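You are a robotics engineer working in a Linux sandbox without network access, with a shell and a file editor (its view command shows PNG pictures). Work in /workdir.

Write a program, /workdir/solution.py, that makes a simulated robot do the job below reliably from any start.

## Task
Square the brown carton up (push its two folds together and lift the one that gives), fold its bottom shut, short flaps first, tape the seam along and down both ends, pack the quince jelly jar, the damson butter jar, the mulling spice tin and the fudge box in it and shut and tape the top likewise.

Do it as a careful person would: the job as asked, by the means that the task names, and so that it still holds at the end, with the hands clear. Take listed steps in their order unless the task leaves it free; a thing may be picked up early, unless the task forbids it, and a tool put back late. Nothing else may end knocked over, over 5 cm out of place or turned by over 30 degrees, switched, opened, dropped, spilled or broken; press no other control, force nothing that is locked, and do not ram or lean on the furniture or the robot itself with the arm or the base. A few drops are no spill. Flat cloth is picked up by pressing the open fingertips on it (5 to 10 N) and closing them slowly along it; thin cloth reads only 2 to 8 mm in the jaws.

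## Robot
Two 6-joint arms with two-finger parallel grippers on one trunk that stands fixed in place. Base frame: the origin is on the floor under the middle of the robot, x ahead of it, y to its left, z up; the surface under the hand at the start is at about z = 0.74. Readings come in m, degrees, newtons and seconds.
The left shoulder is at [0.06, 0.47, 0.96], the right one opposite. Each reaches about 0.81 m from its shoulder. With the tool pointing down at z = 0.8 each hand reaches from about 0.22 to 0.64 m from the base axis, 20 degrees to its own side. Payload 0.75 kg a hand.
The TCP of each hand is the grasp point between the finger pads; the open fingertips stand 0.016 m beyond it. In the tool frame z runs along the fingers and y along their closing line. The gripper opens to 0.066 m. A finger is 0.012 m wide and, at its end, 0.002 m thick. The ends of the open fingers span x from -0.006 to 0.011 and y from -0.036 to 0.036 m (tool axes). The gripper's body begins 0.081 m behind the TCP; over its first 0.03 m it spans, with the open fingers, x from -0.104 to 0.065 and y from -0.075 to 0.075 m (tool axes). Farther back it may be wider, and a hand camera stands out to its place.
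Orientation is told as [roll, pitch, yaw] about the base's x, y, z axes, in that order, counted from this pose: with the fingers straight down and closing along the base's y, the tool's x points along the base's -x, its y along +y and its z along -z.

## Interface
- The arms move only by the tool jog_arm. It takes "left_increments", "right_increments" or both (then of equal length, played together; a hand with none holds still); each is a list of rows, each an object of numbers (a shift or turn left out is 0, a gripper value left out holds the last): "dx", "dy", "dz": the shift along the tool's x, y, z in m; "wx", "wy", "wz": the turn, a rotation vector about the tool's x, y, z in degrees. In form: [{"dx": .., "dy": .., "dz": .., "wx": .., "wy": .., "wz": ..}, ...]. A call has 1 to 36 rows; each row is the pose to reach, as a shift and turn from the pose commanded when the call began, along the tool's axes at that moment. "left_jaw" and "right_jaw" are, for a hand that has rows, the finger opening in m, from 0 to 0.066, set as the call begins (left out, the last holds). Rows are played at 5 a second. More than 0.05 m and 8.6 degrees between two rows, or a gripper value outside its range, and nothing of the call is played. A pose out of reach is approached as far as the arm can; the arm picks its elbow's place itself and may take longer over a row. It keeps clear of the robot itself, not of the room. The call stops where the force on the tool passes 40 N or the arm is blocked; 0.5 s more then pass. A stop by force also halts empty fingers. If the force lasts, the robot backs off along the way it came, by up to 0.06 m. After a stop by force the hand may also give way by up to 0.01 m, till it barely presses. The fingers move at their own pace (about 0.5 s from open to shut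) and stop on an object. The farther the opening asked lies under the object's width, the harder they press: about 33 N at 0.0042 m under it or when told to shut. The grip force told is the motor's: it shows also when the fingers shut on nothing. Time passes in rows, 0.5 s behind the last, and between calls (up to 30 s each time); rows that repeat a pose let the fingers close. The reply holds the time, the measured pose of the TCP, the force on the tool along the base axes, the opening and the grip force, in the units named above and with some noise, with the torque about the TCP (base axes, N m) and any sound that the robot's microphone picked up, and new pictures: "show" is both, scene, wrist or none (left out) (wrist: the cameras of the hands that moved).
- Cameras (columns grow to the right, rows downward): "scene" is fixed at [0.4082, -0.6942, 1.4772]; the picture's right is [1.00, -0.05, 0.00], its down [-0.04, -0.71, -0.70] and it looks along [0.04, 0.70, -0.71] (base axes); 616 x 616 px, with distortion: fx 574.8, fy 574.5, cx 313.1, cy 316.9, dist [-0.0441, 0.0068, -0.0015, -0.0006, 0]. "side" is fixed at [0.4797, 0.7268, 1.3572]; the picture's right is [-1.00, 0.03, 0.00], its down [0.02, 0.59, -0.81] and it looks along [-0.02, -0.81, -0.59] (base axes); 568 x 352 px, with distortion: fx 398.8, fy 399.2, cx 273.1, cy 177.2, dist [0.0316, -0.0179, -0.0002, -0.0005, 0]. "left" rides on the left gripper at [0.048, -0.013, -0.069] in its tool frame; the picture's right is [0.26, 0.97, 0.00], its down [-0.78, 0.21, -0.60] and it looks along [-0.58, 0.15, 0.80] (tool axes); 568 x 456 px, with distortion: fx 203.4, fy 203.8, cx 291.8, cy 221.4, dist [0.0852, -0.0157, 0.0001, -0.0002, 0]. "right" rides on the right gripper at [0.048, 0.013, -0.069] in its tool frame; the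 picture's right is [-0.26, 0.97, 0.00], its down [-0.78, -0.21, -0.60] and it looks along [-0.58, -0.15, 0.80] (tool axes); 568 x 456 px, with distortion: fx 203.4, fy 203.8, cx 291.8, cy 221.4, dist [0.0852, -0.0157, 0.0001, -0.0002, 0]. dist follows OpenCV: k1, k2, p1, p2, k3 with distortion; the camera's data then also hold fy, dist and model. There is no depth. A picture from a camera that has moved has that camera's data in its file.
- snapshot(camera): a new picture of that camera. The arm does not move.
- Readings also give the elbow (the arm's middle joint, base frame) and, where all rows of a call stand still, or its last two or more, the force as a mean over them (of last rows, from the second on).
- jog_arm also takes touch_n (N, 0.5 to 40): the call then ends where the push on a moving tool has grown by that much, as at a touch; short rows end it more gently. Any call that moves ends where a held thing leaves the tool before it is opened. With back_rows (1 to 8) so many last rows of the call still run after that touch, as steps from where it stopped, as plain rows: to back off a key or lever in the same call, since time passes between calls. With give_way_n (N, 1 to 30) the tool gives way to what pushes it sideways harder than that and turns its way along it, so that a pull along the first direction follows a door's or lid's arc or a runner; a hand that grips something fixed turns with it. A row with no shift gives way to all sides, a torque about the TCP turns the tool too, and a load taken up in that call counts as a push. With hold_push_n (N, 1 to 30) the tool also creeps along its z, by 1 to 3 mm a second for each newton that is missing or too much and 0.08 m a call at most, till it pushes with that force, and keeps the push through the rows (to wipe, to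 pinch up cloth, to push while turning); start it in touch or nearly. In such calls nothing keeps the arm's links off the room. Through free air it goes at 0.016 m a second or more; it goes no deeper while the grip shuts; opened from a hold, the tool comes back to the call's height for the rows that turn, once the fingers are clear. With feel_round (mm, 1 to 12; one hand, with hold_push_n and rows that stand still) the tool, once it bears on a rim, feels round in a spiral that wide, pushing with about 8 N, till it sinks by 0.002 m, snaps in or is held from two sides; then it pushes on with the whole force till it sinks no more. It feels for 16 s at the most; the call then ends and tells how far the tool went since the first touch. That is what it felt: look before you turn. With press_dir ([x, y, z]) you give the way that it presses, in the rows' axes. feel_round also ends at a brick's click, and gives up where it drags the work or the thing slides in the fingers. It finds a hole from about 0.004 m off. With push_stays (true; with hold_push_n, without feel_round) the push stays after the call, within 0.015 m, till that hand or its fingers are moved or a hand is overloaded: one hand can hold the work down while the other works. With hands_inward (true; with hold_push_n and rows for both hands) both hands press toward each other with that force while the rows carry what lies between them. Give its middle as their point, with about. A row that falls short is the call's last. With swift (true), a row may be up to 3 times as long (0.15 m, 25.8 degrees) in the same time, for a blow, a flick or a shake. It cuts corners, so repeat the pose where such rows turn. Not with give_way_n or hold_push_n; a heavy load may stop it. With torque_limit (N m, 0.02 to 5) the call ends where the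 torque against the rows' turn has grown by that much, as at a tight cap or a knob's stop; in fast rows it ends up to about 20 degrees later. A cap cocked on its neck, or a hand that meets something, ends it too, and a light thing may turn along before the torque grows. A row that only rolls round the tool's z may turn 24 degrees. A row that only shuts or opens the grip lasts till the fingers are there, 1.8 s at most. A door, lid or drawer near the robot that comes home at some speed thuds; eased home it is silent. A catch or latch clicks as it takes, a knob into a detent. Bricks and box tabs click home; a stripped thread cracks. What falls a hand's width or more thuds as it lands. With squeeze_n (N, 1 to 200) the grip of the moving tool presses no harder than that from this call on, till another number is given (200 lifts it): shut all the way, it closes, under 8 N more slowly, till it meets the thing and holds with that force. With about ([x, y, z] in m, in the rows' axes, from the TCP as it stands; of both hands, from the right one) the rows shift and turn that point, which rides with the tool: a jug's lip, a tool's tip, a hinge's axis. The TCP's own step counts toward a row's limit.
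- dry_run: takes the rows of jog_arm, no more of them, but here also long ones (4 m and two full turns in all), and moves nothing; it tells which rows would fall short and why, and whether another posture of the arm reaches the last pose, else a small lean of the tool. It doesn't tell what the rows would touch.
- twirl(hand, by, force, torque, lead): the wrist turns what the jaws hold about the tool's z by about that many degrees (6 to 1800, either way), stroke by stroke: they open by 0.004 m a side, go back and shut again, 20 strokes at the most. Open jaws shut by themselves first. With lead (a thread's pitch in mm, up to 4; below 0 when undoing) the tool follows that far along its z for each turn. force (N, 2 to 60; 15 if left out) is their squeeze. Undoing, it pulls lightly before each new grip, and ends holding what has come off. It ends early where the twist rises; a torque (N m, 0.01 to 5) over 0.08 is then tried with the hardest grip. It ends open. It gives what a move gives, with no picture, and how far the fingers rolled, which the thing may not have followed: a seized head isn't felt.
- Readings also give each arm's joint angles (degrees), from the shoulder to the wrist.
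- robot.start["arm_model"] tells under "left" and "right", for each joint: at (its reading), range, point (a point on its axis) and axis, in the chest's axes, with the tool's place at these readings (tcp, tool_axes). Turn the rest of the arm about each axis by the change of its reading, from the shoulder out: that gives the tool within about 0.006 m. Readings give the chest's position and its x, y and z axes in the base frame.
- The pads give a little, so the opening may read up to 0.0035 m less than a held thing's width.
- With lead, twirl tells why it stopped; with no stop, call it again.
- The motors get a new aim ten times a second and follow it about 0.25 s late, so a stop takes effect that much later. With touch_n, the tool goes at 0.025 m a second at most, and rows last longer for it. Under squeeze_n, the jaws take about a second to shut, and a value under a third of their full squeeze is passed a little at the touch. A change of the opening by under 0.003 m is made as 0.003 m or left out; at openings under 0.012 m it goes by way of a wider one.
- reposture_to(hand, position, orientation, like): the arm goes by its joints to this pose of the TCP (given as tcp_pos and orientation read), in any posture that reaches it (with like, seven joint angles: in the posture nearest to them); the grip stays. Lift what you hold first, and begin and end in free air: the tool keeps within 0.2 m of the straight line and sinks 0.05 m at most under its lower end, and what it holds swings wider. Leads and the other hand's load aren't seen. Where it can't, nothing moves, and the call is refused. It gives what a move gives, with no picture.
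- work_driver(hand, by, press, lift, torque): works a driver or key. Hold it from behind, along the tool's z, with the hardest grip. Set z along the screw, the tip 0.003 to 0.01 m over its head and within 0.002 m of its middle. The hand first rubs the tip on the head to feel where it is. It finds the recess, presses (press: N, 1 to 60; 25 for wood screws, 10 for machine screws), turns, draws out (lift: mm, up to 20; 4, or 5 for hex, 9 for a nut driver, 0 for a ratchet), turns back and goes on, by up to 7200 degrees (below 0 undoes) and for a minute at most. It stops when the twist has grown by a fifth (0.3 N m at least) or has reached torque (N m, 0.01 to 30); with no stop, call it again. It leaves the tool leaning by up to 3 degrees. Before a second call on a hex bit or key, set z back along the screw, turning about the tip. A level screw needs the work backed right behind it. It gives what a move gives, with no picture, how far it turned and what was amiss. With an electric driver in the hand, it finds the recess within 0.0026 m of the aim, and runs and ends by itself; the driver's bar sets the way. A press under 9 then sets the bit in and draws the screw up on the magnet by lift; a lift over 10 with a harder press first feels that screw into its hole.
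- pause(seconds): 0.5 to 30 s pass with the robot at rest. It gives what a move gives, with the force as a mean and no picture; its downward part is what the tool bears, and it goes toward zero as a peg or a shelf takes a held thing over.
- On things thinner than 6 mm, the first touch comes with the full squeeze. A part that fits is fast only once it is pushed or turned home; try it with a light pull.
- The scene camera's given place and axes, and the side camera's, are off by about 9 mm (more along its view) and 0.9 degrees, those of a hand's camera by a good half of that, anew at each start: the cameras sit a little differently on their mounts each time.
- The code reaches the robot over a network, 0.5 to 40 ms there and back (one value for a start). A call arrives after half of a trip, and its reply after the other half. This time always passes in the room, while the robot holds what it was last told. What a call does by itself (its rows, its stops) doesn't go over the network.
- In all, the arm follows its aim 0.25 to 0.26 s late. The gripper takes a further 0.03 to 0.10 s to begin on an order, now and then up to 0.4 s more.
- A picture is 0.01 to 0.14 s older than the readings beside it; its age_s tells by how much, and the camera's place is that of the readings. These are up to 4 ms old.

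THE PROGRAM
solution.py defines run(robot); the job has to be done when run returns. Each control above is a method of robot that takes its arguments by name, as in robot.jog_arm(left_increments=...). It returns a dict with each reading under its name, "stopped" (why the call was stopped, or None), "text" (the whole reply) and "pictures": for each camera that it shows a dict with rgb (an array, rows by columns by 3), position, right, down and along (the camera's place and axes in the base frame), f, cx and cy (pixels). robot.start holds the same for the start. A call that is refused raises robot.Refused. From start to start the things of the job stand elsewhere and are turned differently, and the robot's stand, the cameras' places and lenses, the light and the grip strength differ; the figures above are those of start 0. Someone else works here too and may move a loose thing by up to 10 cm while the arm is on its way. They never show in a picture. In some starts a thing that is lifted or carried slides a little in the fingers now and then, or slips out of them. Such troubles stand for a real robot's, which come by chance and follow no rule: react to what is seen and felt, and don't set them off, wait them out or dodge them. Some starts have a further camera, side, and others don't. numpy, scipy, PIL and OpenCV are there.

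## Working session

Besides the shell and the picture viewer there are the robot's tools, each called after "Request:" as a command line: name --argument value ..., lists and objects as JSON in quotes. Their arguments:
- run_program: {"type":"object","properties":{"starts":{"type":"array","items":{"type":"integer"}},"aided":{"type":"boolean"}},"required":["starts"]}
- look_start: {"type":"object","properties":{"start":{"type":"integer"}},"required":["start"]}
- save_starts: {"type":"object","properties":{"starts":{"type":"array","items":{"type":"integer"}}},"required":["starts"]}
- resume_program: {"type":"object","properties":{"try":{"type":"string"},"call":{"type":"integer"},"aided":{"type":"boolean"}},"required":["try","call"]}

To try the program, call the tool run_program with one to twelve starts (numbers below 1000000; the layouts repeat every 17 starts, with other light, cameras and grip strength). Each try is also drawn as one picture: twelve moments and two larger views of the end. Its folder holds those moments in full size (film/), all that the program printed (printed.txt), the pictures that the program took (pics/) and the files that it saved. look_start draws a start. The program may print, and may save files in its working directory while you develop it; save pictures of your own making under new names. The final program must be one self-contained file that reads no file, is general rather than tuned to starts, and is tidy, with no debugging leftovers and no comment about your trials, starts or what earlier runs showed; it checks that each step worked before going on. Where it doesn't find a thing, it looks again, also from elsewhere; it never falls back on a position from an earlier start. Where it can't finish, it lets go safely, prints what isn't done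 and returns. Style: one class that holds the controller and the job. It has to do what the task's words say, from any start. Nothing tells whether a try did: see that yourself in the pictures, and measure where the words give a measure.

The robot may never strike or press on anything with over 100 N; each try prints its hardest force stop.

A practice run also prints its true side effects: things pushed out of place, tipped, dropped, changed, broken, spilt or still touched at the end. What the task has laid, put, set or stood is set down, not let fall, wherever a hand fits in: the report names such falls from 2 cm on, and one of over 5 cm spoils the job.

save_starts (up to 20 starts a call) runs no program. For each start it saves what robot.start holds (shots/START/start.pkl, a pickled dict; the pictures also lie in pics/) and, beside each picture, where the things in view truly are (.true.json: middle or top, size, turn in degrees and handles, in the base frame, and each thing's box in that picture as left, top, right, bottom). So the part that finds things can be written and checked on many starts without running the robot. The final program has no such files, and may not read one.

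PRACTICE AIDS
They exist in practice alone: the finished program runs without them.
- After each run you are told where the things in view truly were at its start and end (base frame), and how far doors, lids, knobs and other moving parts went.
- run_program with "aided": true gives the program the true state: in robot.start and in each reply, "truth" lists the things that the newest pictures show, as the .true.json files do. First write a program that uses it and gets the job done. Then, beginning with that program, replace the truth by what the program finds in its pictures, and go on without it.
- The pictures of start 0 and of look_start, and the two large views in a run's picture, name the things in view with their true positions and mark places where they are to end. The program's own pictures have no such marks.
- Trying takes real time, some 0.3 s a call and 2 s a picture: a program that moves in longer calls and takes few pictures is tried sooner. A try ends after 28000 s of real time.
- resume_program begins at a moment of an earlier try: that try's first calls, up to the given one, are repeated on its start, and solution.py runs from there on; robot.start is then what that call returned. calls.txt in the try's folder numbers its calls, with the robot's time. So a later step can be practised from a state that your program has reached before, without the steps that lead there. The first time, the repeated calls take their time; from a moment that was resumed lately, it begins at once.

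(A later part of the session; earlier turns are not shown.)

```bash
cd /workdir/src; sed -n 1,330p d_job.py
```

```text
    # ---------------------------------------------------------------- places on the carton

    def flat(self, along, across, height):
        """A point by the lying carton: along its tube and to the left of the panel that lies on the table."""
        return vec(*self.centre, 0) + rot_z(self.turn) @ vec(along, across, height)

    def at(self, a, b, h):
        return vec(*self.centre, self.rim) + rot_z(self.turn) @ vec(a, b, h)

    def on_flap(self, side, angle, radius, along=0.0):
        """A point on the outside of a flap that is folded in by the angle."""
        hinge, drop = (0.108, 0.004) if side in (FAR, NEAR) else (0.0735, 0.0)
        return self.at(*rot_z(90 * side) @ vec(hinge - radius * sin(angle) + 0.002 * cos(angle), along,
                                               radius * cos(angle) + 0.002 * sin(angle) - drop))

    def lookout(self, hand):
        """A pose clear of the work from which the hand's camera sees the standing carton."""
        side = 1 if hand == 'left' else -1
        axes = aim(-55 * side, 42)
        return vec(*self.centre, self.rim) - 0.27 * axes[:, 2], axes

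    # ---------------------------------------------------------------- the job

    def retry(self, action, *hands, tries=3):
        """Runs an action; after trouble the hands let go and rise, and it begins again."""
        for _ in range(tries - 1):
            try:
                return action()
            except RuntimeError as trouble:
                print('again, as', trouble)
                for hand in hands:
                    self.release(hand, OPEN, squeeze_n=200)
                self.move(**{hand: raised(self.pose(hand), 0.08) for hand in hands})
        return action()

    def survey(self):
        self.move(left=(vec(0.34, 0.14, 1.04), aim(0, 14)), right=(vec(0.34, -0.4, 1.04), aim(0, 14)), swing=True)
        for hand in HANDS:
            self.repose(hand, self.goal[hand])
        self.find_flat_carton()
        self.move(left=(self.flat(-0.04, 0.3, 1.02), aim(0, 20)), right=(self.flat(-0.02, -0.38, 1.02), aim(0, 20)))
        self.find_goods()
        self.find_gun()
        ahead = self.centre[0]
        self.bottom_place = vec(max(0.36, ahead - 0.085), -0.108), -22
        self.turning_x = max(0.335, ahead - 0.1)
        self.top_place = vec(max(0.385, ahead - 0.08), -0.13), -33

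    def room_to_goods(self):
        return min((place - self.centre) @ rot_z(self.turn)[:2, 1] for place, _ in self.goods.values()) - 0.113

    def centre_carton(self):
        """Drags the flat carton to where both hands have room beside it."""
        least = 0.14 + 0.263 - (self.centre - self.gun[0][:2]) @ rot_z(self.turn)[:2, 1]
        most = self.room_to_goods() - 0.2
        way = vec(np.clip(0.42 - self.centre[0], -0.05, 0.025),
                  np.clip(-0.14 - self.centre[1], least, most) if least < most else (least + most) / 2, 0)
        if np.linalg.norm(way) < 0.015:
            return
        point, axes = self.flat(0, -0.075, TABLE + 0.012), aim(self.turn + 90, 15)
        self.move(right=(point + vec(0, 0, 0.08), axes), right_jaw=OPEN, swing=True)
        self.move(right=(point + vec(0, 0, 0.014), axes))
        self.feel({'right': vec(0, 0, -0.004)}, 10)
        self.move(right=[raised(self.goal['right'], -0.003),
                         (self.goal['right'][0] + way * (1.1 + 0.008 / np.linalg.norm(way)) - vec(0, 0, 0.003), axes)], step=0.01)
        self.move(right=(self.goal['right'][0] + vec(0, -0.1, 0.2), axes))
        self.see_lying_carton()

    def square_up(self):
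        self.centre_carton()
        for heights in ((0.0015, 0.001), (0.0003, 0.002), (0.003, 0.0), (0.001, -0.001), (0.002, 0.003)):
            if self.push_folds(*heights):
                self.raise_walls()
            self.move(left=raised(self.goal['left'], 0.1), right=raised(self.goal['right'], 0.1))
            self.move(left=(self.flat(-0.06, 0.15, 1.04), aim(self.turn - 60, 30)), swing=True,
                      right=(self.flat(-0.1, -0.22, 1.04), aim(self.turn + 50, 30)))
            self.see_lying_carton()
            if self.opening > 40:
                return
        raise RuntimeError('the carton does not open')

    def push_folds(self, left_height, right_height):
        """Pokes both folds at the height of their creases and lifts the right one; tells whether it gave."""
        _, inward, up = rot_z(self.turn).T
        left_axes, right_axes = aim(self.turn - 85, 35, -90), aim(self.turn + 90, 29)

        def beside(height):
            return {'left': (self.flat(-0.025, 0.126, TABLE + height), left_axes),
                    'right': (self.flat(-0.025, -0.131 - 2 * HALF_WIDE * cos(self.opening), TABLE + height + 0.005), right_axes)}

        self.move(**beside(0.08), left_jaw=0.0, right_jaw=0.0, swing=True)
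        self.see_lying_carton(close=True)
        self.move(**beside(0.016))
        if not self.feel({hand: -0.004 * up for hand in HANDS}, 14):
            raise RuntimeError('the table is not where it was seen')
        left, right = (self.pose(hand)[0] for hand in HANDS)
        right = right + right_height * up + max(0, 2 * HALF_WIDE * sin(self.opening) - 0.01) * up
        self.move(left=(left + left_height * up, left_axes), right=(right, right_axes))
        self.move(left=(left + left_height * up - 0.018 * inward, left_axes), right=(right + 0.012 * inward, right_axes), step=0.01)
        for _ in range(12):
            self.move(right=(self.goal['right'][0] + 0.006 * inward, right_axes))
            press = -self.lag('right') @ inward
            slid = (self.pose('right')[0] - right) @ inward > 0.03 + press
            if slid or press > (0.022 if self.opening < 8 else 0.005) or np.linalg.norm(self.reading['right_wrist_force']) > 30:
                break
        if slid:
            self.move(right=(self.goal['right'][0] - 0.03 * inward, right_axes))
            return False
        if self.opening >= 8:
            return True
        start, span = self.goal['right'][0], np.linalg.norm(self.pose('left')[0] - self.pose('right')[0])
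        arc = [(start + 0.35 * (sin(angle) * up + (1 - cos(angle)) * inward), right_axes) for angle in sweep(0, 12, 1)]
        self.move(right=arc)
        if np.linalg.norm(self.pose('left')[0] - self.pose('right')[0]) < span - 0.007:
            return True
        self.move(right=arc[::-2] + [(start - 0.04 * inward, right_axes)])
        self.move(left=(left + 0.005 * up, left_axes))
        return False

    def raise_walls(self):
        """Swings the right fold over the left hand's fingertips, bending the creases past square."""
        turn, (_, inward, up) = self.turn, rot_z(self.turn).T
        stop, fold = self.goal['left'][0], self.pose('right')[0] - 0.006 * self.pose('right')[1][:, 0]
        start = np.degrees(np.arcsin((fold[2] - self.pose('left')[0][2]) / (2 * HALF_WIDE)))
        hinge = fold + 0.152 * (cos(start) * inward - sin(start) * up)
        away = np.clip(0.24 - self.room_to_goods(), 0, 0.07)

        def shift(angle):
            return -away * np.clip((angle - 70) / 12, 0, 1) * inward

        def right_pose(angle):
            """The fingers lean over the rising fold and cover it like a roof, so that it cannot ride up."""
            axes = aim(turn + 90, np.interp(angle, (30, 50, 78, 105, 125), (29, 22, -14, -14, 8)))
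            radius, depth = np.interp(angle, (30, 50, 72, 88), (0.144, 0.147, 0.147, 0.15)), np.interp(angle, (72, 88), (0, 0.01))
            corner = hinge + shift(angle) + radius * (sin(angle) * up - cos(angle) * inward)
            return corner + axes @ vec(0.006 + 0.3 * depth, 0, depth), axes

        def left_pose(angle):
            height = np.interp(angle, (30, 60, 75, 90, 105, 135), (0, 0.003, 0.02, 0.045, 0.05, 0.045))
            out = np.interp(angle, (30, 60), (0, 0.005)) - height * cos(angle) / sin(angle)
            return (stop + shift(angle) + height * up + out * inward,
                    aim(turn - 85, np.interp(angle, (75, 100), (35, 62)), np.interp(angle, (70, 86), (-90, 0))))

        for angles in (sweep(start, 70, 4)[1:], sweep(70, 86, 1.05)[1:], sweep(86, 116, 3.5)[1:]):
            self.move(right=[right_pose(angle) for angle in angles], left=[left_pose(angle) for angle in angles])
        for angle in (121, 125, 129, 133, 137):
            self.move(right=right_pose(angle), left=left_pose(angle))
            if self.lag('right') @ (up - inward) > 0.009:
                break
        angles = sweep(angle - 10, 60)
        back = [(right_pose(angle)[0] + shift(90) - shift(angle), right_pose(125)[1]) for angle in angles]
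        self.move(right=back + [(back[-1][0] - 0.04 * inward, back[-1][1])], left=[left_pose(max(angle, 110)) for angle in angles])

    def stand_up(self):
        """Pinches the upper wall, stands the tube bottom up and shears it square."""
        def roof(along, tilt, height=0.0):
            return (self.flat(along, -2 * HALF_WIDE * cos(self.opening) + 0.01,
                              TABLE + 0.005 + 2 * HALF_WIDE * sin(self.opening) + height), aim(self.turn, tilt, -90))

        self.move(right=roof(-0.15, 50, 0.1), right_jaw=OPEN, swing=True)
        self.see_lying_carton(close=True)
        self.move(right=[roof(-0.145, 56, 0.012), roof(-0.1, 60, 0.012)], step=0.02)
        self.centre[0] = max(self.centre[0], 0.375)
        self.move(right=[roof(-0.06, 70, 0.012), roof(-0.033, 85, 0.008)], step=0.016)
        self.take('right', 'carton', 0.001, 0.008)
        self.move(right=raised(self.goal['right'], 0.98 - self.goal['right'][0][2]))
        pitched = self.turn + 90
        self.centre, self.turn = self.bottom_place
        self.rim = RIM_UPSIDE_DOWN

        def hanging(azimuth, height):
            return self.at(0, 0, height) + rot_z(azimuth) @ vec(0, -HALF_WIDE, 0), aim(azimuth, 0)

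        self.move(right=[(vec(0.45, -0.17, 0.99), aim(pitched, 0)), hanging(pitched + 25, 0.05), hanging(180 + self.turn, 0.028)],
                  left=[(self.at(-0.2, 0.14, 0.15), aim(self.turn - 15, 35)), (self.at(-0.22, -0.01, 0.13), aim(self.turn, 50))],
                  swing=True)
        self.move(right=hanging(180 + self.turn, -0.003), step=0.006, squeeze_n=6)
        self.feel({'right': vec(0, 0, -0.005)}, 10)
        self.move(right=raised(self.pose('right'), -0.004), squeeze_n=200)
        self.see_standing_carton()
        axes = aim(self.turn, 50)
        self.centre = self.at(HALF_WIDE * sin(self.skew), 0, 0)[:2]
        self.move(left=[(self.at(-0.2, -0.035, 0.07), axes), (self.at(-0.19, -0.035, 0.015), axes),
                        (self.at(-0.15, -0.035, 0.015), axes)], left_jaw=0.0)
        self.move(left=(self.at(-0.092, -0.035, 0.015), axes), step=0.012)
        self.move(left=(self.at(-0.135, -0.035, 0.015), axes), step=0.006)
        self.move(left=[(self.at(-0.16, -0.035, 0.015), axes), (self.at(-0.19, -0.02, 0.08), axes)], left_jaw=0.04)
        self.release('right', 0.05)
        axes = aim(180 + self.turn, 0)
        self.move(right=[(self.at(0, 0.07, 0.04), lean(self.turn + 90, 8, axes)),
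                         (self.at(0, 0.06, 0.1), lean(self.turn + 90, 18, axes)),
                         (self.at(0.02, 0, 0.14), lean(self.turn + 90, 15, aim(self.turn + 130, 0)))])

    def shut_flaps(self):
        self.see_standing_carton()
        self.fold_short_flaps()
        self.twist_left_flap()
        self.fold_right_flap()
        self.hold_seam()

    def fold_short_flaps(self):
        """Folds the far flap, which braces the tube, then the near one, and leaves the right hand's open fingers on both."""
        upright, left_axes = aim(self.turn, 0, -90), aim(self.turn, 50)

        def far(angle):
            """The sloping back of a finger bears on the flap's edge, which hardly pushes the carton."""
            axes = aim(self.turn, np.interp(angle, (65, 104), (40, 0)), -90)
            depth = np.interp(angle, (0, 55, 65), (0.035, 0.022, 0))
            edge = self.on_flap(FAR, angle, np.interp(angle, (55, 65), (FLAP, 0.052)))
            return edge + axes @ vec(0, -0.036 - 0.466 * depth, depth), axes

        def near(angle):
            return self.on_flap(NEAR, angle, np.interp(angle, (60, 100), (0.054, 0.045))), left_axes

        start = min(self.flaps[FAR], 40) - 12
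        self.move(right=raised(far(start), 0.04), right_jaw=OPEN, left=(self.at(-0.19, 0.03, 0.06), left_axes), left_jaw=0.04,
                  swing=True)
        self.see_standing_carton(close=True)
        self.move(right=[far(angle) for angle in sweep(start, 104, 7)] + [(self.at(0.0785, 0, -0.021), upright)],
                  left=(self.at(-0.135, 0, -0.01), left_axes), step=0.02)
        self.move(left=[near(angle) for angle in sweep(min(self.flaps[NEAR], 40) - 20, 103)], step=0.02)
        self.move(right=[(self.at(*place), upright) for place in ((0.086, 0, 0), (0.086, 0, 0.06), (0.04, -0.012, 0.062))])
        self.move(right=[(self.at(*place), upright) for place in ((0.019, -0.015, 0.034), (0.005, -0.02, 0.005), (0.002, -0.028, -0.025))],
                  step=0.012)
        self.move(left=(self.at(-0.17, 0, 0.06), left_axes))

    def pinch(self, angle, back=0.0, height=0.0):
        """The left hand's pose on the near end of the left flap; at a low rim it dips, to clear the robot's stand."""
        dip = 10 * np.clip(angle / 60, 0, 1) * (self.rim == RIM_UPRIGHT) * (1 + 8 * back)
        return (self.on_flap(LEFT, angle, 0.054, 0.08 + back) + vec(0, 0, height + back * sin(dip)),
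                lean(self.turn, -dip, from_rotvec(rot_z(self.turn)[:, 0] * angle) @ aim(self.turn, 80)))

    def twist_left_flap(self):
        """Turns it by a pinch, which does not push the carton away, till it keeps the short flaps down."""
        start = self.flaps[LEFT]
        self.move(left=self.pinch(start, 0.085, 0.01), left_jaw=0.05, swing=True)
        self.see_standing_carton(close=True)
        start = self.flaps[LEFT]
        self.move(left=[self.pinch(start, 0.06), self.pinch(start)])
        self.take('left', 'left flap', 0.001, 0.008)
        self.move(left=[self.pinch(angle, 0, -0.005) for angle in sweep(start, 72, 6)])

    def fold_right_flap(self):
        """Pushes it over against the left hand's pinch, and then holds it near the far end."""
        axes = aim(max(self.turn + 90, 68), 55)

        def push(angle):
            if angle < -30:
                return self.at(-0.04, -np.interp(angle, (-60, -30), (0.17, 0.105)), np.interp(angle, (-60, -30), (0.0, 0.03))), axes
            return self.on_flap(RIGHT, angle, np.interp(angle, (-30, 30, 90), (0.05, 0.056, 0.046)), -0.04), axes

        start = max(self.flaps[RIGHT] - 30, -60)
        self.move(right=(self.at(0.0, -0.035, 0.11), lean(self.turn + 90, 15, aim(self.turn, 0, -90))))
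        self.move(right=[(self.at(-0.02, -0.15, 0.11), aim(max(self.turn + 90, 72), 35)),
                         (push(start)[0] + rot_z(self.turn) @ vec(0, -0.02, 0), axes)])
        self.see_standing_carton(close=True)
        self.move(right=[push(angle) for angle in sweep(start, 95)])
        self.move(right=[(self.at(0.045, -0.032, -0.004), axes), (self.at(0.045, -0.032, -0.012), axes)], right_jaw=0.03)

    def hold_seam(self):
        """Presses both long flaps down with the left hand's open fingers, one on each."""
        axes = aim(self.turn, 50)

        def push(angle):
            finger = self.on_flap(LEFT, angle, np.interp(angle, (50, 90), (0.055, 0.04)), 0.02)
            return finger - rot_z(self.turn) @ vec(0, 0.034, 0), axes

        self.held['left'] = None
        self.move(left=self.pinch(55), left_jaw=0.014, hold=1)
        self.move(left=[self.pinch(45, 0.07), self.pinch(30, 0.09, 0.05)])
        self.move(left=(self.at(-0.13, 0.03, 0.11), axes), left_jaw=OPEN, swing=True)
        self.see_standing_carton(close=True)
        start = self.flaps[LEFT] - 15
        self.move(left=[raised(push(start), 0.04)] + [push(angle) for angle in sweep(start, 90)]
                  + [(self.at(-0.02, 0, -0.035), axes)], step=0.02)
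        self.move(right=(self.at(0.05, -0.07, 0.07), self.goal['right'][1]))
        self.move(right=self.lookout('right'), swing=True)
        self.see_standing_carton(close=True)

    # ---------------------------------------------------------------- taping

    def gun_grip(self, droop, height=0.0):
        """The right hand's pose on the gun at its resting place, the handle lifted so that the head droops."""
        middle, yaw = self.gun
        head = vec(0.15, 0, -0.025)
        point = middle + rot_z(yaw) @ (head + rot_y(droop) @ (GUN_GRIP - head))
        return point + vec(0, 0, height - TCP_TO_TIP), aim(yaw, 0, 180)

    def gun_pose(self, a, h, tilt, b=0.0):
        """The right hand's pose for the roller's middle at a, b, h, the handle tilted toward the near end."""
        offset, tilt_error, side_error = self.gun_error
        gun = rot_z(self.turn) @ rot_x(-side_error) @ rot_y(tilt_error - tilt) @ np.array([[0, 1, 0], [0, 0, -1], [-1, 0, 0]])
        axes = gun @ rot_y(-GUN_DROOP) @ TOOL_DOWN @ rot_z(180)
        return self.at(*(vec(a, b, h) - offset)) + gun @ (GUN_GRIP - GUN_ROLLER) + TCP_TO_TIP * axes[:, 2], axes

    def suit_gun_to_wrist(self):
        """The wrist has a dead sector; there the jaws turn the gun by a few degrees as they shut."""
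        middle, yaw = self.gun
        grip = middle + rot_z(yaw) @ GUN_GRIP
        toward = np.degrees(np.arctan2(grip[1] - SHOULDER['right'][1], grip[0] - SHOULDER['right'][0]))
        if abs(yaw - toward) < 10:
            yaw = toward + (10 if yaw - toward > -3 else -10)
        self.gun = grip - rot_z(yaw) @ GUN_GRIP, yaw

    def take_gun(self):
        self.suit_gun_to_wrist()
        self.move(right=self.gun_grip(0, 0.16), right_jaw=OPEN, swing=True)
        self.find_gun()
        self.suit_gun_to_wrist()
        self.move(right=self.gun_grip(0, 0.07), swing=True)
        self.move(right=[self.gun_grip(0, 0.04), self.gun_grip(0)], step=0.018)
        self.take('right', 'tape gun', 0.015, 0.035, hold=4, squeeze_n=10)
        self.move(right=[self.gun_grip(droop) for droop in sweep(4, GUN_DROOP, 4)])
        self.grip('right', 0.0, squeeze_n=200)
        self.gun_lifted = True
        self.move(right=self.gun_grip(GUN_DROOP, 0.07))
        self.gun_error = vec(0, -0.005, -0.01), 0.0, 0.0

    def put_gun_back(self):
        self.move(right=self.gun_grip(GUN_DROOP, 0.09), swing=True)
        self.gun_lifted = False
        self.move(right=[self.gun_grip(GUN_DROOP, 0.02)] + [self.gun_grip(droop) for droop in sweep(GUN_DROOP, 0, 5)],
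                  step=0.02)
        self.release('right', OPEN)
        self.move(right=self.gun_grip(0, 0.18))
        self.find_gun()

    def fetch_gun(self):
        self.retry(self.take_gun, 'right')
```

```bash
cd /workdir/src; sed -n 331,700p d_job.py
```

```text
        self.move(right=[self.gun_pose(0.13, 0.06, 14, -0.14), self.gun_pose(0.143, 0.045, 14)], swing=True)
        for _ in range(2):
            self.see_roller(0.143, 0.045, 14)
            self.move(right=self.gun_pose(0.143, 0.045, 14))

    def lay_tape(self):
        """One stroke up the far wall, along the seam and down the near wall, where the blade cuts it."""
        gun = self.gun_pose
        self.move(right=gun(0.143, -0.055, 14), step=0.02)
        self.move(right=gun(0.097, -0.055, 14), step=0.01)
        self.move(right=[gun(0.097, -0.005, 12), gun(0.1, 0.012, 10), gun(0.095, 0.014, 10), gun(0.085, 0, 10),
                         gun(0.05, -0.004, 10)], step=0.008)
        self.see_roller(0.05, 0.015, 10, pressed=True)
        axes = aim(self.turn - 70, 55)
        self.move(left=(self.at(-0.04, 0, 0.05), aim(self.turn, 50)))
        self.move(left=[(self.at(-0.08, 0.07, 0.06), aim(self.turn - 30, 30)), (self.at(0, 0.06, 0.04), axes)], swing=True)
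        self.move(left=[(self.at(0, 0.052, 0.004), axes), (self.at(-0.003, 0.063, -0.028), axes)], left_jaw=0.04, step=0.018)
        self.move(right=gun(-0.02, -0.008, 10), step=0.012)
        self.move(right=gun(-0.1, -0.008, 12), step=0.012)
        press = self.lag('right')[2]
        for a in np.arange(-0.112, -0.16, -0.008):
            self.move(right=gun(a, -0.008, 14))
            if self.lag('right')[2] < press - 0.005:
                break
        self.move(right=[gun(-0.122, -0.009, 30), gun(-0.106, -0.008, 48), gun(-0.101, -0.012, 66), gun(-0.101, -0.06, 68)],
                  step=0.006)
        self.move(right=gun(-0.103, -0.06, 52))
        self.move(right=gun(-0.112, -0.06, 42))
        self.move(right=gun(-0.16, -0.04, 35), step=0.012)
        self.move(right=[gun(-0.16, 0.07, 35), gun(-0.02, 0.08, 15, -0.17)],
                  left=[raised(self.goal['left'], 0.09), self.lookout('left')])
        self.see_tape()

    # ---------------------------------------------------------------- turning over and packing

    def clamp(self, hand, gap, h, pitch, spin, roll=0.0):
        """The pose of a hand at a long wall, `gap` off it, rolled about the line between the hands."""
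        side = 1 if hand == 'left' else -1
        axes = from_rotvec(rot_z(self.turn)[:, 1] * roll) @ aim(self.turn - 90 * side, 90 - pitch, spin)
        return self.at(0, side * (0.0785 + gap), h), axes

    def both(self, poses_of):
        return {hand: poses_of(hand) for hand in HANDS}

    def squeeze(self, lag):
        """Steps the hands toward each other till they are held off by the lag; gives their goals' gap to the walls."""
        across = rot_z(self.turn)[:, 1]
        for _ in range(10):
            self.move(left=(self.goal['left'][0] - 0.004 * across, self.goal['left'][1]),
                      right=(self.goal['right'][0] + 0.004 * across, self.goal['right'][1]))
            held_off = (self.lag('left') - self.lag('right')) @ across
            if held_off > lag or (held_off > lag / 2 and -across @ self.reading['right_wrist_force'] > 11):
                return (self.goal['left'][0] - self.goal['right'][0]) @ across / 2 - 0.0785
        raise RuntimeError('the carton is not between the hands')

    def carry(self, place, turn, poses_of, parts):
        """Moves the carton between the hands to a place; poses_of(hand, part of the way) tells how they hold it."""
        centre, start, poses = self.centre, self.turn, {hand: [] for hand in HANDS}
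        for part in np.linspace(0, 1, parts + 1)[1:]:
            self.centre, self.turn = centre + (place - centre) * part, start + (turn - start) * part
            for hand in HANDS:
                poses[hand].append(poses_of(hand, part))
        self.move(**poses)

    def turn_over(self):
        self.move(right=self.lookout('right'), swing=True)
        self.see_standing_carton()
        self.slide_to_lane()
        self.roll_over()
        self.move(left=(self.at(0, 0.25, 0.16), aim(-90, 35)), swing=True)

    def slide_to_lane(self):
        """Slides the carton to where level hands keep clear of the goods and the gun, and turns it straight."""
        self.move(**self.both(lambda hand: self.clamp(hand, 0.05, 0.04, 45, 180)), left_jaw=OPEN, right_jaw=OPEN, swing=True)
        self.see_standing_carton(close=True)
        self.move(**self.both(lambda hand: [self.clamp(hand, gap, -0.045, 40, 180) for gap in (0.03, 0.008)]))
        gap = self.squeeze(0.006)
        least, most = self.gun[0][1] + 0.33, self.nearest_goods() - 0.34
        lane = np.clip(self.centre[1], least, most) if least < most else (least + most) / 2
        self.carry(self.centre, 0, lambda hand, part: self.clamp(hand, gap, -0.045, 40, 180), 5)
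        lane = max(lane, 0.22 - np.sqrt(0.585 ** 2 - (self.centre[0] - SHOULDER['left'][0]) ** 2))
        self.carry(vec(self.centre[0], lane), 0, lambda hand, part: self.clamp(hand, gap, -0.045, 40 - 15 * part ** 2, 180), 8)
        self.move(**self.both(lambda hand: self.clamp(hand, 0.014, -0.045, 25, 180)))

    def roll_over(self):
        """Only the pads grip card, so the hands lie almost level while they clamp the carton and roll it."""
        def pose(hand, h, pitch, roll=0.0):
            return self.clamp(hand, gap, h, pitch, 180, 6 - roll)

        self.see_standing_carton(close=True)
        gap, h = 0.007, -0.055
        self.move(**self.both(lambda hand: pose(hand, h, 10)), left_jaw=0.04, right_jaw=0.04)
        gap = self.squeeze(0.016)
        top, low = 0.94 - self.rim, TABLE + 0.003 - h - self.rim
        self.carry(vec(self.turning_x, self.centre[1]), 0,
                   lambda hand, part: pose(hand, h + (top - h) * part ** 0.6, 10 - 5 * part), 8)
        self.carry(self.centre, 0, lambda hand, part: pose(hand, top, 5 - 10 * part, 180 * part), 32)
        self.carry(self.centre, 0, lambda hand, part: pose(hand, top + (low - top) * part, -5 - 9 * part, 180), 12)
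        self.rim, gap = RIM_UPRIGHT, 0.004
        self.move(**self.both(lambda hand: pose(hand, -0.035, -25, 180)), step=0.008)
        self.move(**self.both(lambda hand: [self.clamp(hand, 0.035, -0.02, 40, 0), self.clamp(hand, 0.08, 0.1, 50, 0)]),
                  left_jaw=OPEN, right_jaw=OPEN)
        self.see_standing_carton(close=True)

    def spread_flaps(self):
        """Bends both long flaps outward at once, to make room for the hand."""
        def inside(hand, angle, height=0.0):
            side = 1 if hand == 'left' else -1
            axes = lean(self.turn - 90 * side, np.interp(angle, (0, 60), (24, 4)), aim(self.turn, 0))
            return self.on_flap(LEFT if side > 0 else RIGHT, -angle, 0.052) + vec(0, 0, height) + 0.033 * side * axes[:, 1], axes

        self.shift_sideways(-0.142, 1)
        self.move(**self.both(lambda hand: inside(hand, -15, 0.06)), left_jaw=OPEN, right_jaw=OPEN, swing=True)
        self.see_standing_carton(close=True)
        self.move(**self.both(lambda hand: [inside(hand, -15, 0.06), inside(hand, -15)]
                              + [inside(hand, angle) for angle in sweep(0, 112, 8)]))
        self.move(**self.both(lambda hand: [inside(hand, 80), inside(hand, 50, 0.02), inside(hand, 40, 0.09)]))
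        self.move(left=(self.at(0, 0.22, 0.2), aim(-90, 25)), right=self.clamp('right', 0.1, 0.12, 45, 0), swing=True)
        self.see_standing_carton()

    def shift_sideways(self, least, most):
        """Pushes the upright carton left, or hooks it right, with the right hand's open fingers at its right wall."""
        if least <= self.centre[1] <= most:
            return
        pushing = self.centre[1] < least
        way_in = ((0.1, 0.02, 35), (0.075, -0.02, 30), (0.012, -0.045, 27)) if pushing else ((-0.03, 0.06, 70), (-0.03, -0.022, 75))
        self.move(right=[self.clamp('right', *pose, 0) for pose in way_in], right_jaw=OPEN)
        self.turn, self.centre = 0, vec(self.centre[0], least + 0.008 if pushing else most - 0.008)
        self.move(right=self.clamp('right', 0 if pushing else -0.004, *way_in[-1][1:], 0), step=0.014)
        self.move(right=[self.clamp('right', *pose, 0) for pose in way_in[::-1] + ((0.1, 0.12, 45),)])
        self.see_standing_carton()

    def nearest_goods(self):
        return min(place[1] for place, _ in self.goods.values())

    def grasp_pose(self, name, azimuth, tilt, height=0.0):
        return vec(*self.goods[name][0], BOARD + GOODS[name][1] - GRIP_DEPTH[name] + height), aim(azimuth, tilt)

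    def pick(self, name, tilt):
        azimuth = self.choose_azimuth(name, tilt)
        self.shift_sideways(-1, self.goods[name][0][1] - 0.21)
        self.move(left=self.grasp_pose(name, azimuth, tilt, 0.13), left_jaw=OPEN, swing=True)
        self.find_goods()
        self.move(left=self.grasp_pose(name, azimuth, tilt, 0.06))
        self.find_goods()
        self.move(left=[self.grasp_pose(name, azimuth, tilt, 0.04), self.grasp_pose(name, azimuth, tilt)], step=0.015)
        self.take('left', name, 0.036, 0.06, hold=4, squeeze_n=12 if name == 'fudge box' else 200)
        self.move(left=self.grasp_pose(name, azimuth, tilt, 0.2 - GOODS[name][1]))

    def choose_azimuth(self, name, tilt):
        place, yaw = self.goods[name]
        toward = np.degrees(np.arctan2(*(place - SHOULDER['left'][:2])[::-1]))
        others = [other[0] - place for key, other in self.goods.items() if key != name]
        if name == 'fudge box':
            options = [yaw - 90, yaw + 90]
        elif others:
            nearest = min(others, key=np.linalg.norm)
            options = np.degrees(np.arctan2(nearest[1], nearest[0])) + np.arange(45, 360, 90)
        else:
            options = [toward]
        return min(options, key=lambda azimuth: abs((azimuth - toward + 180) % 360 - 180))

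    def place(self, name, a, b, azimuth, tilt, tip=0.0):
        def pose(a, b, lift):
            axes = lean(self.turn, tip * np.clip((0.14 - lift) / 0.05, 0, 1), aim(self.turn + azimuth, tilt))
            height = FLOOR - self.rim + GOODS[name][1] - GRIP_DEPTH[name] + 0.026 * sin(tip) + lift
            return self.at(a, b, height), lean(self.turn - 90, np.interp(lift, (0.02, 0.1), (0, 10)), axes)

        lane = SHOULDER['left'][1] - np.sqrt(0.595 ** 2 - (self.centre[0] - 0.06) ** 2)
        self.shift_sideways(lane - 0.008, lane + 0.012)
        self.move(left=pose(0, 0.14, 0.165), swing=True)
        self.see_standing_carton()
        self.move(left=[pose(a * 0.3, 0.06, 0.145), pose(a * 0.6, b * 0.4 + 0.01, 0.105), pose(a, b, 0.05)], step=0.02)
        self.move(left=pose(a, b, 0.004), step=0.012)
        self.release('left', 0.063)
        self.move(left=[pose(a, b, 0.05), pose(a * 0.6, b * 0.4 + 0.01, 0.105), pose(a * 0.3, 0.06, 0.145), pose(0, 0.14, 0.165)])
        self.see_standing_carton()
        del self.goods[name]

    def pack_fudge(self):
        self.retry(lambda: self.pick('fudge box', 11), 'left')
        self.place('fudge box', 0.055, -0.018, -90, 11, 22)

    def pack_tin(self):
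        self.retry(lambda: self.pick('spice tin', 15), 'left')
        self.place('spice tin', -0.005, -0.035, -90, 15)

    def pack_quince(self):
        self.retry(lambda: self.pick('quince jar', 3), 'left')
        self.place('quince jar', -0.005, 0.032, -90, 3)

    def pack_damson(self):
        self.retry(lambda: self.pick('damson jar', 10), 'left')
        self.place('damson jar', -0.066, 0.0, -180, 10)

    def slide_to_top_place(self):
        """Tows the carton by the inside of its far right corner to where its top can be taped; it turns as it trails."""
        def corner(inset, h):
            return self.at(0.102 - inset, inset - 0.068, h), aim(self.turn + 20, 18, -20)

        self.move(right=corner(0.025, 0.09), right_jaw=0.0, left=(self.at(-0.03, 0.22, 0.18), aim(-70, 35)), swing=True)
        self.see_standing_carton(close=True)
        self.move(right=[corner(0.02, 0.04), corner(0.015, -0.025), corner(0, -0.025)])
        self.centre, self.turn = self.top_place
        self.move(right=corner(-0.004, -0.025), step=0.012)
        self.move(right=[corner(0.015, -0.025), corner(0.025, 0.1)])
        self.raise_long_flaps()

    def raise_long_flaps(self):
        axes = {'left': aim(-100, 60), 'right': aim(80, 60)}

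        def beside(hand, gap, h):
            return self.clamp(hand, gap, h, 0, 0)[0], axes[hand]

        def push(hand, angle):
            return self.on_flap(LEFT if hand == 'left' else RIGHT, angle, 0.06), axes[hand]

        self.move(**self.both(lambda hand: beside(hand, 0.1, 0.11)), left_jaw=0.02, right_jaw=0.02, swing=True)
        self.see_standing_carton(close=True)
        self.move(**self.both(lambda hand: [beside(hand, 0.1, 0.008)] + [push(hand, angle) for angle in sweep(-68, 28)]))
        self.move(**self.both(lambda hand: [push(hand, -15), beside(hand, 0.06, 0.12)]))

    def finish(self):
        self.move(right=self.lookout('right'), swing=True)
        self.see_tape()

    def steps(self):
        taping = [('fetch the tape gun', self.fetch_gun), ('lay the tape', self.lay_tape), ('put the gun back', self.put_gun_back)]
        return [('find the things', self.survey), ('square the carton up', self.square_up),
                ('stand it bottom up', self.stand_up), ('fold the bottom shut', self.shut_flaps), *taping,
                ('turn it over', self.turn_over),
                ('spread the top flaps', self.spread_flaps), ('pack the fudge box', self.pack_fudge),
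                ('pack the tin', self.pack_tin), ('pack the quince jar', self.pack_quince),
                ('pack the damson jar', self.pack_damson), ('slide the carton', self.slide_to_top_place),
                ('fold the top shut', self.shut_flaps), *taping, ('finish', self.finish)]


GRIP_DEPTH = {'fudge box': 0.014, 'spice tin': 0.014, 'quince jar': 0.018, 'damson jar': 0.018}
```

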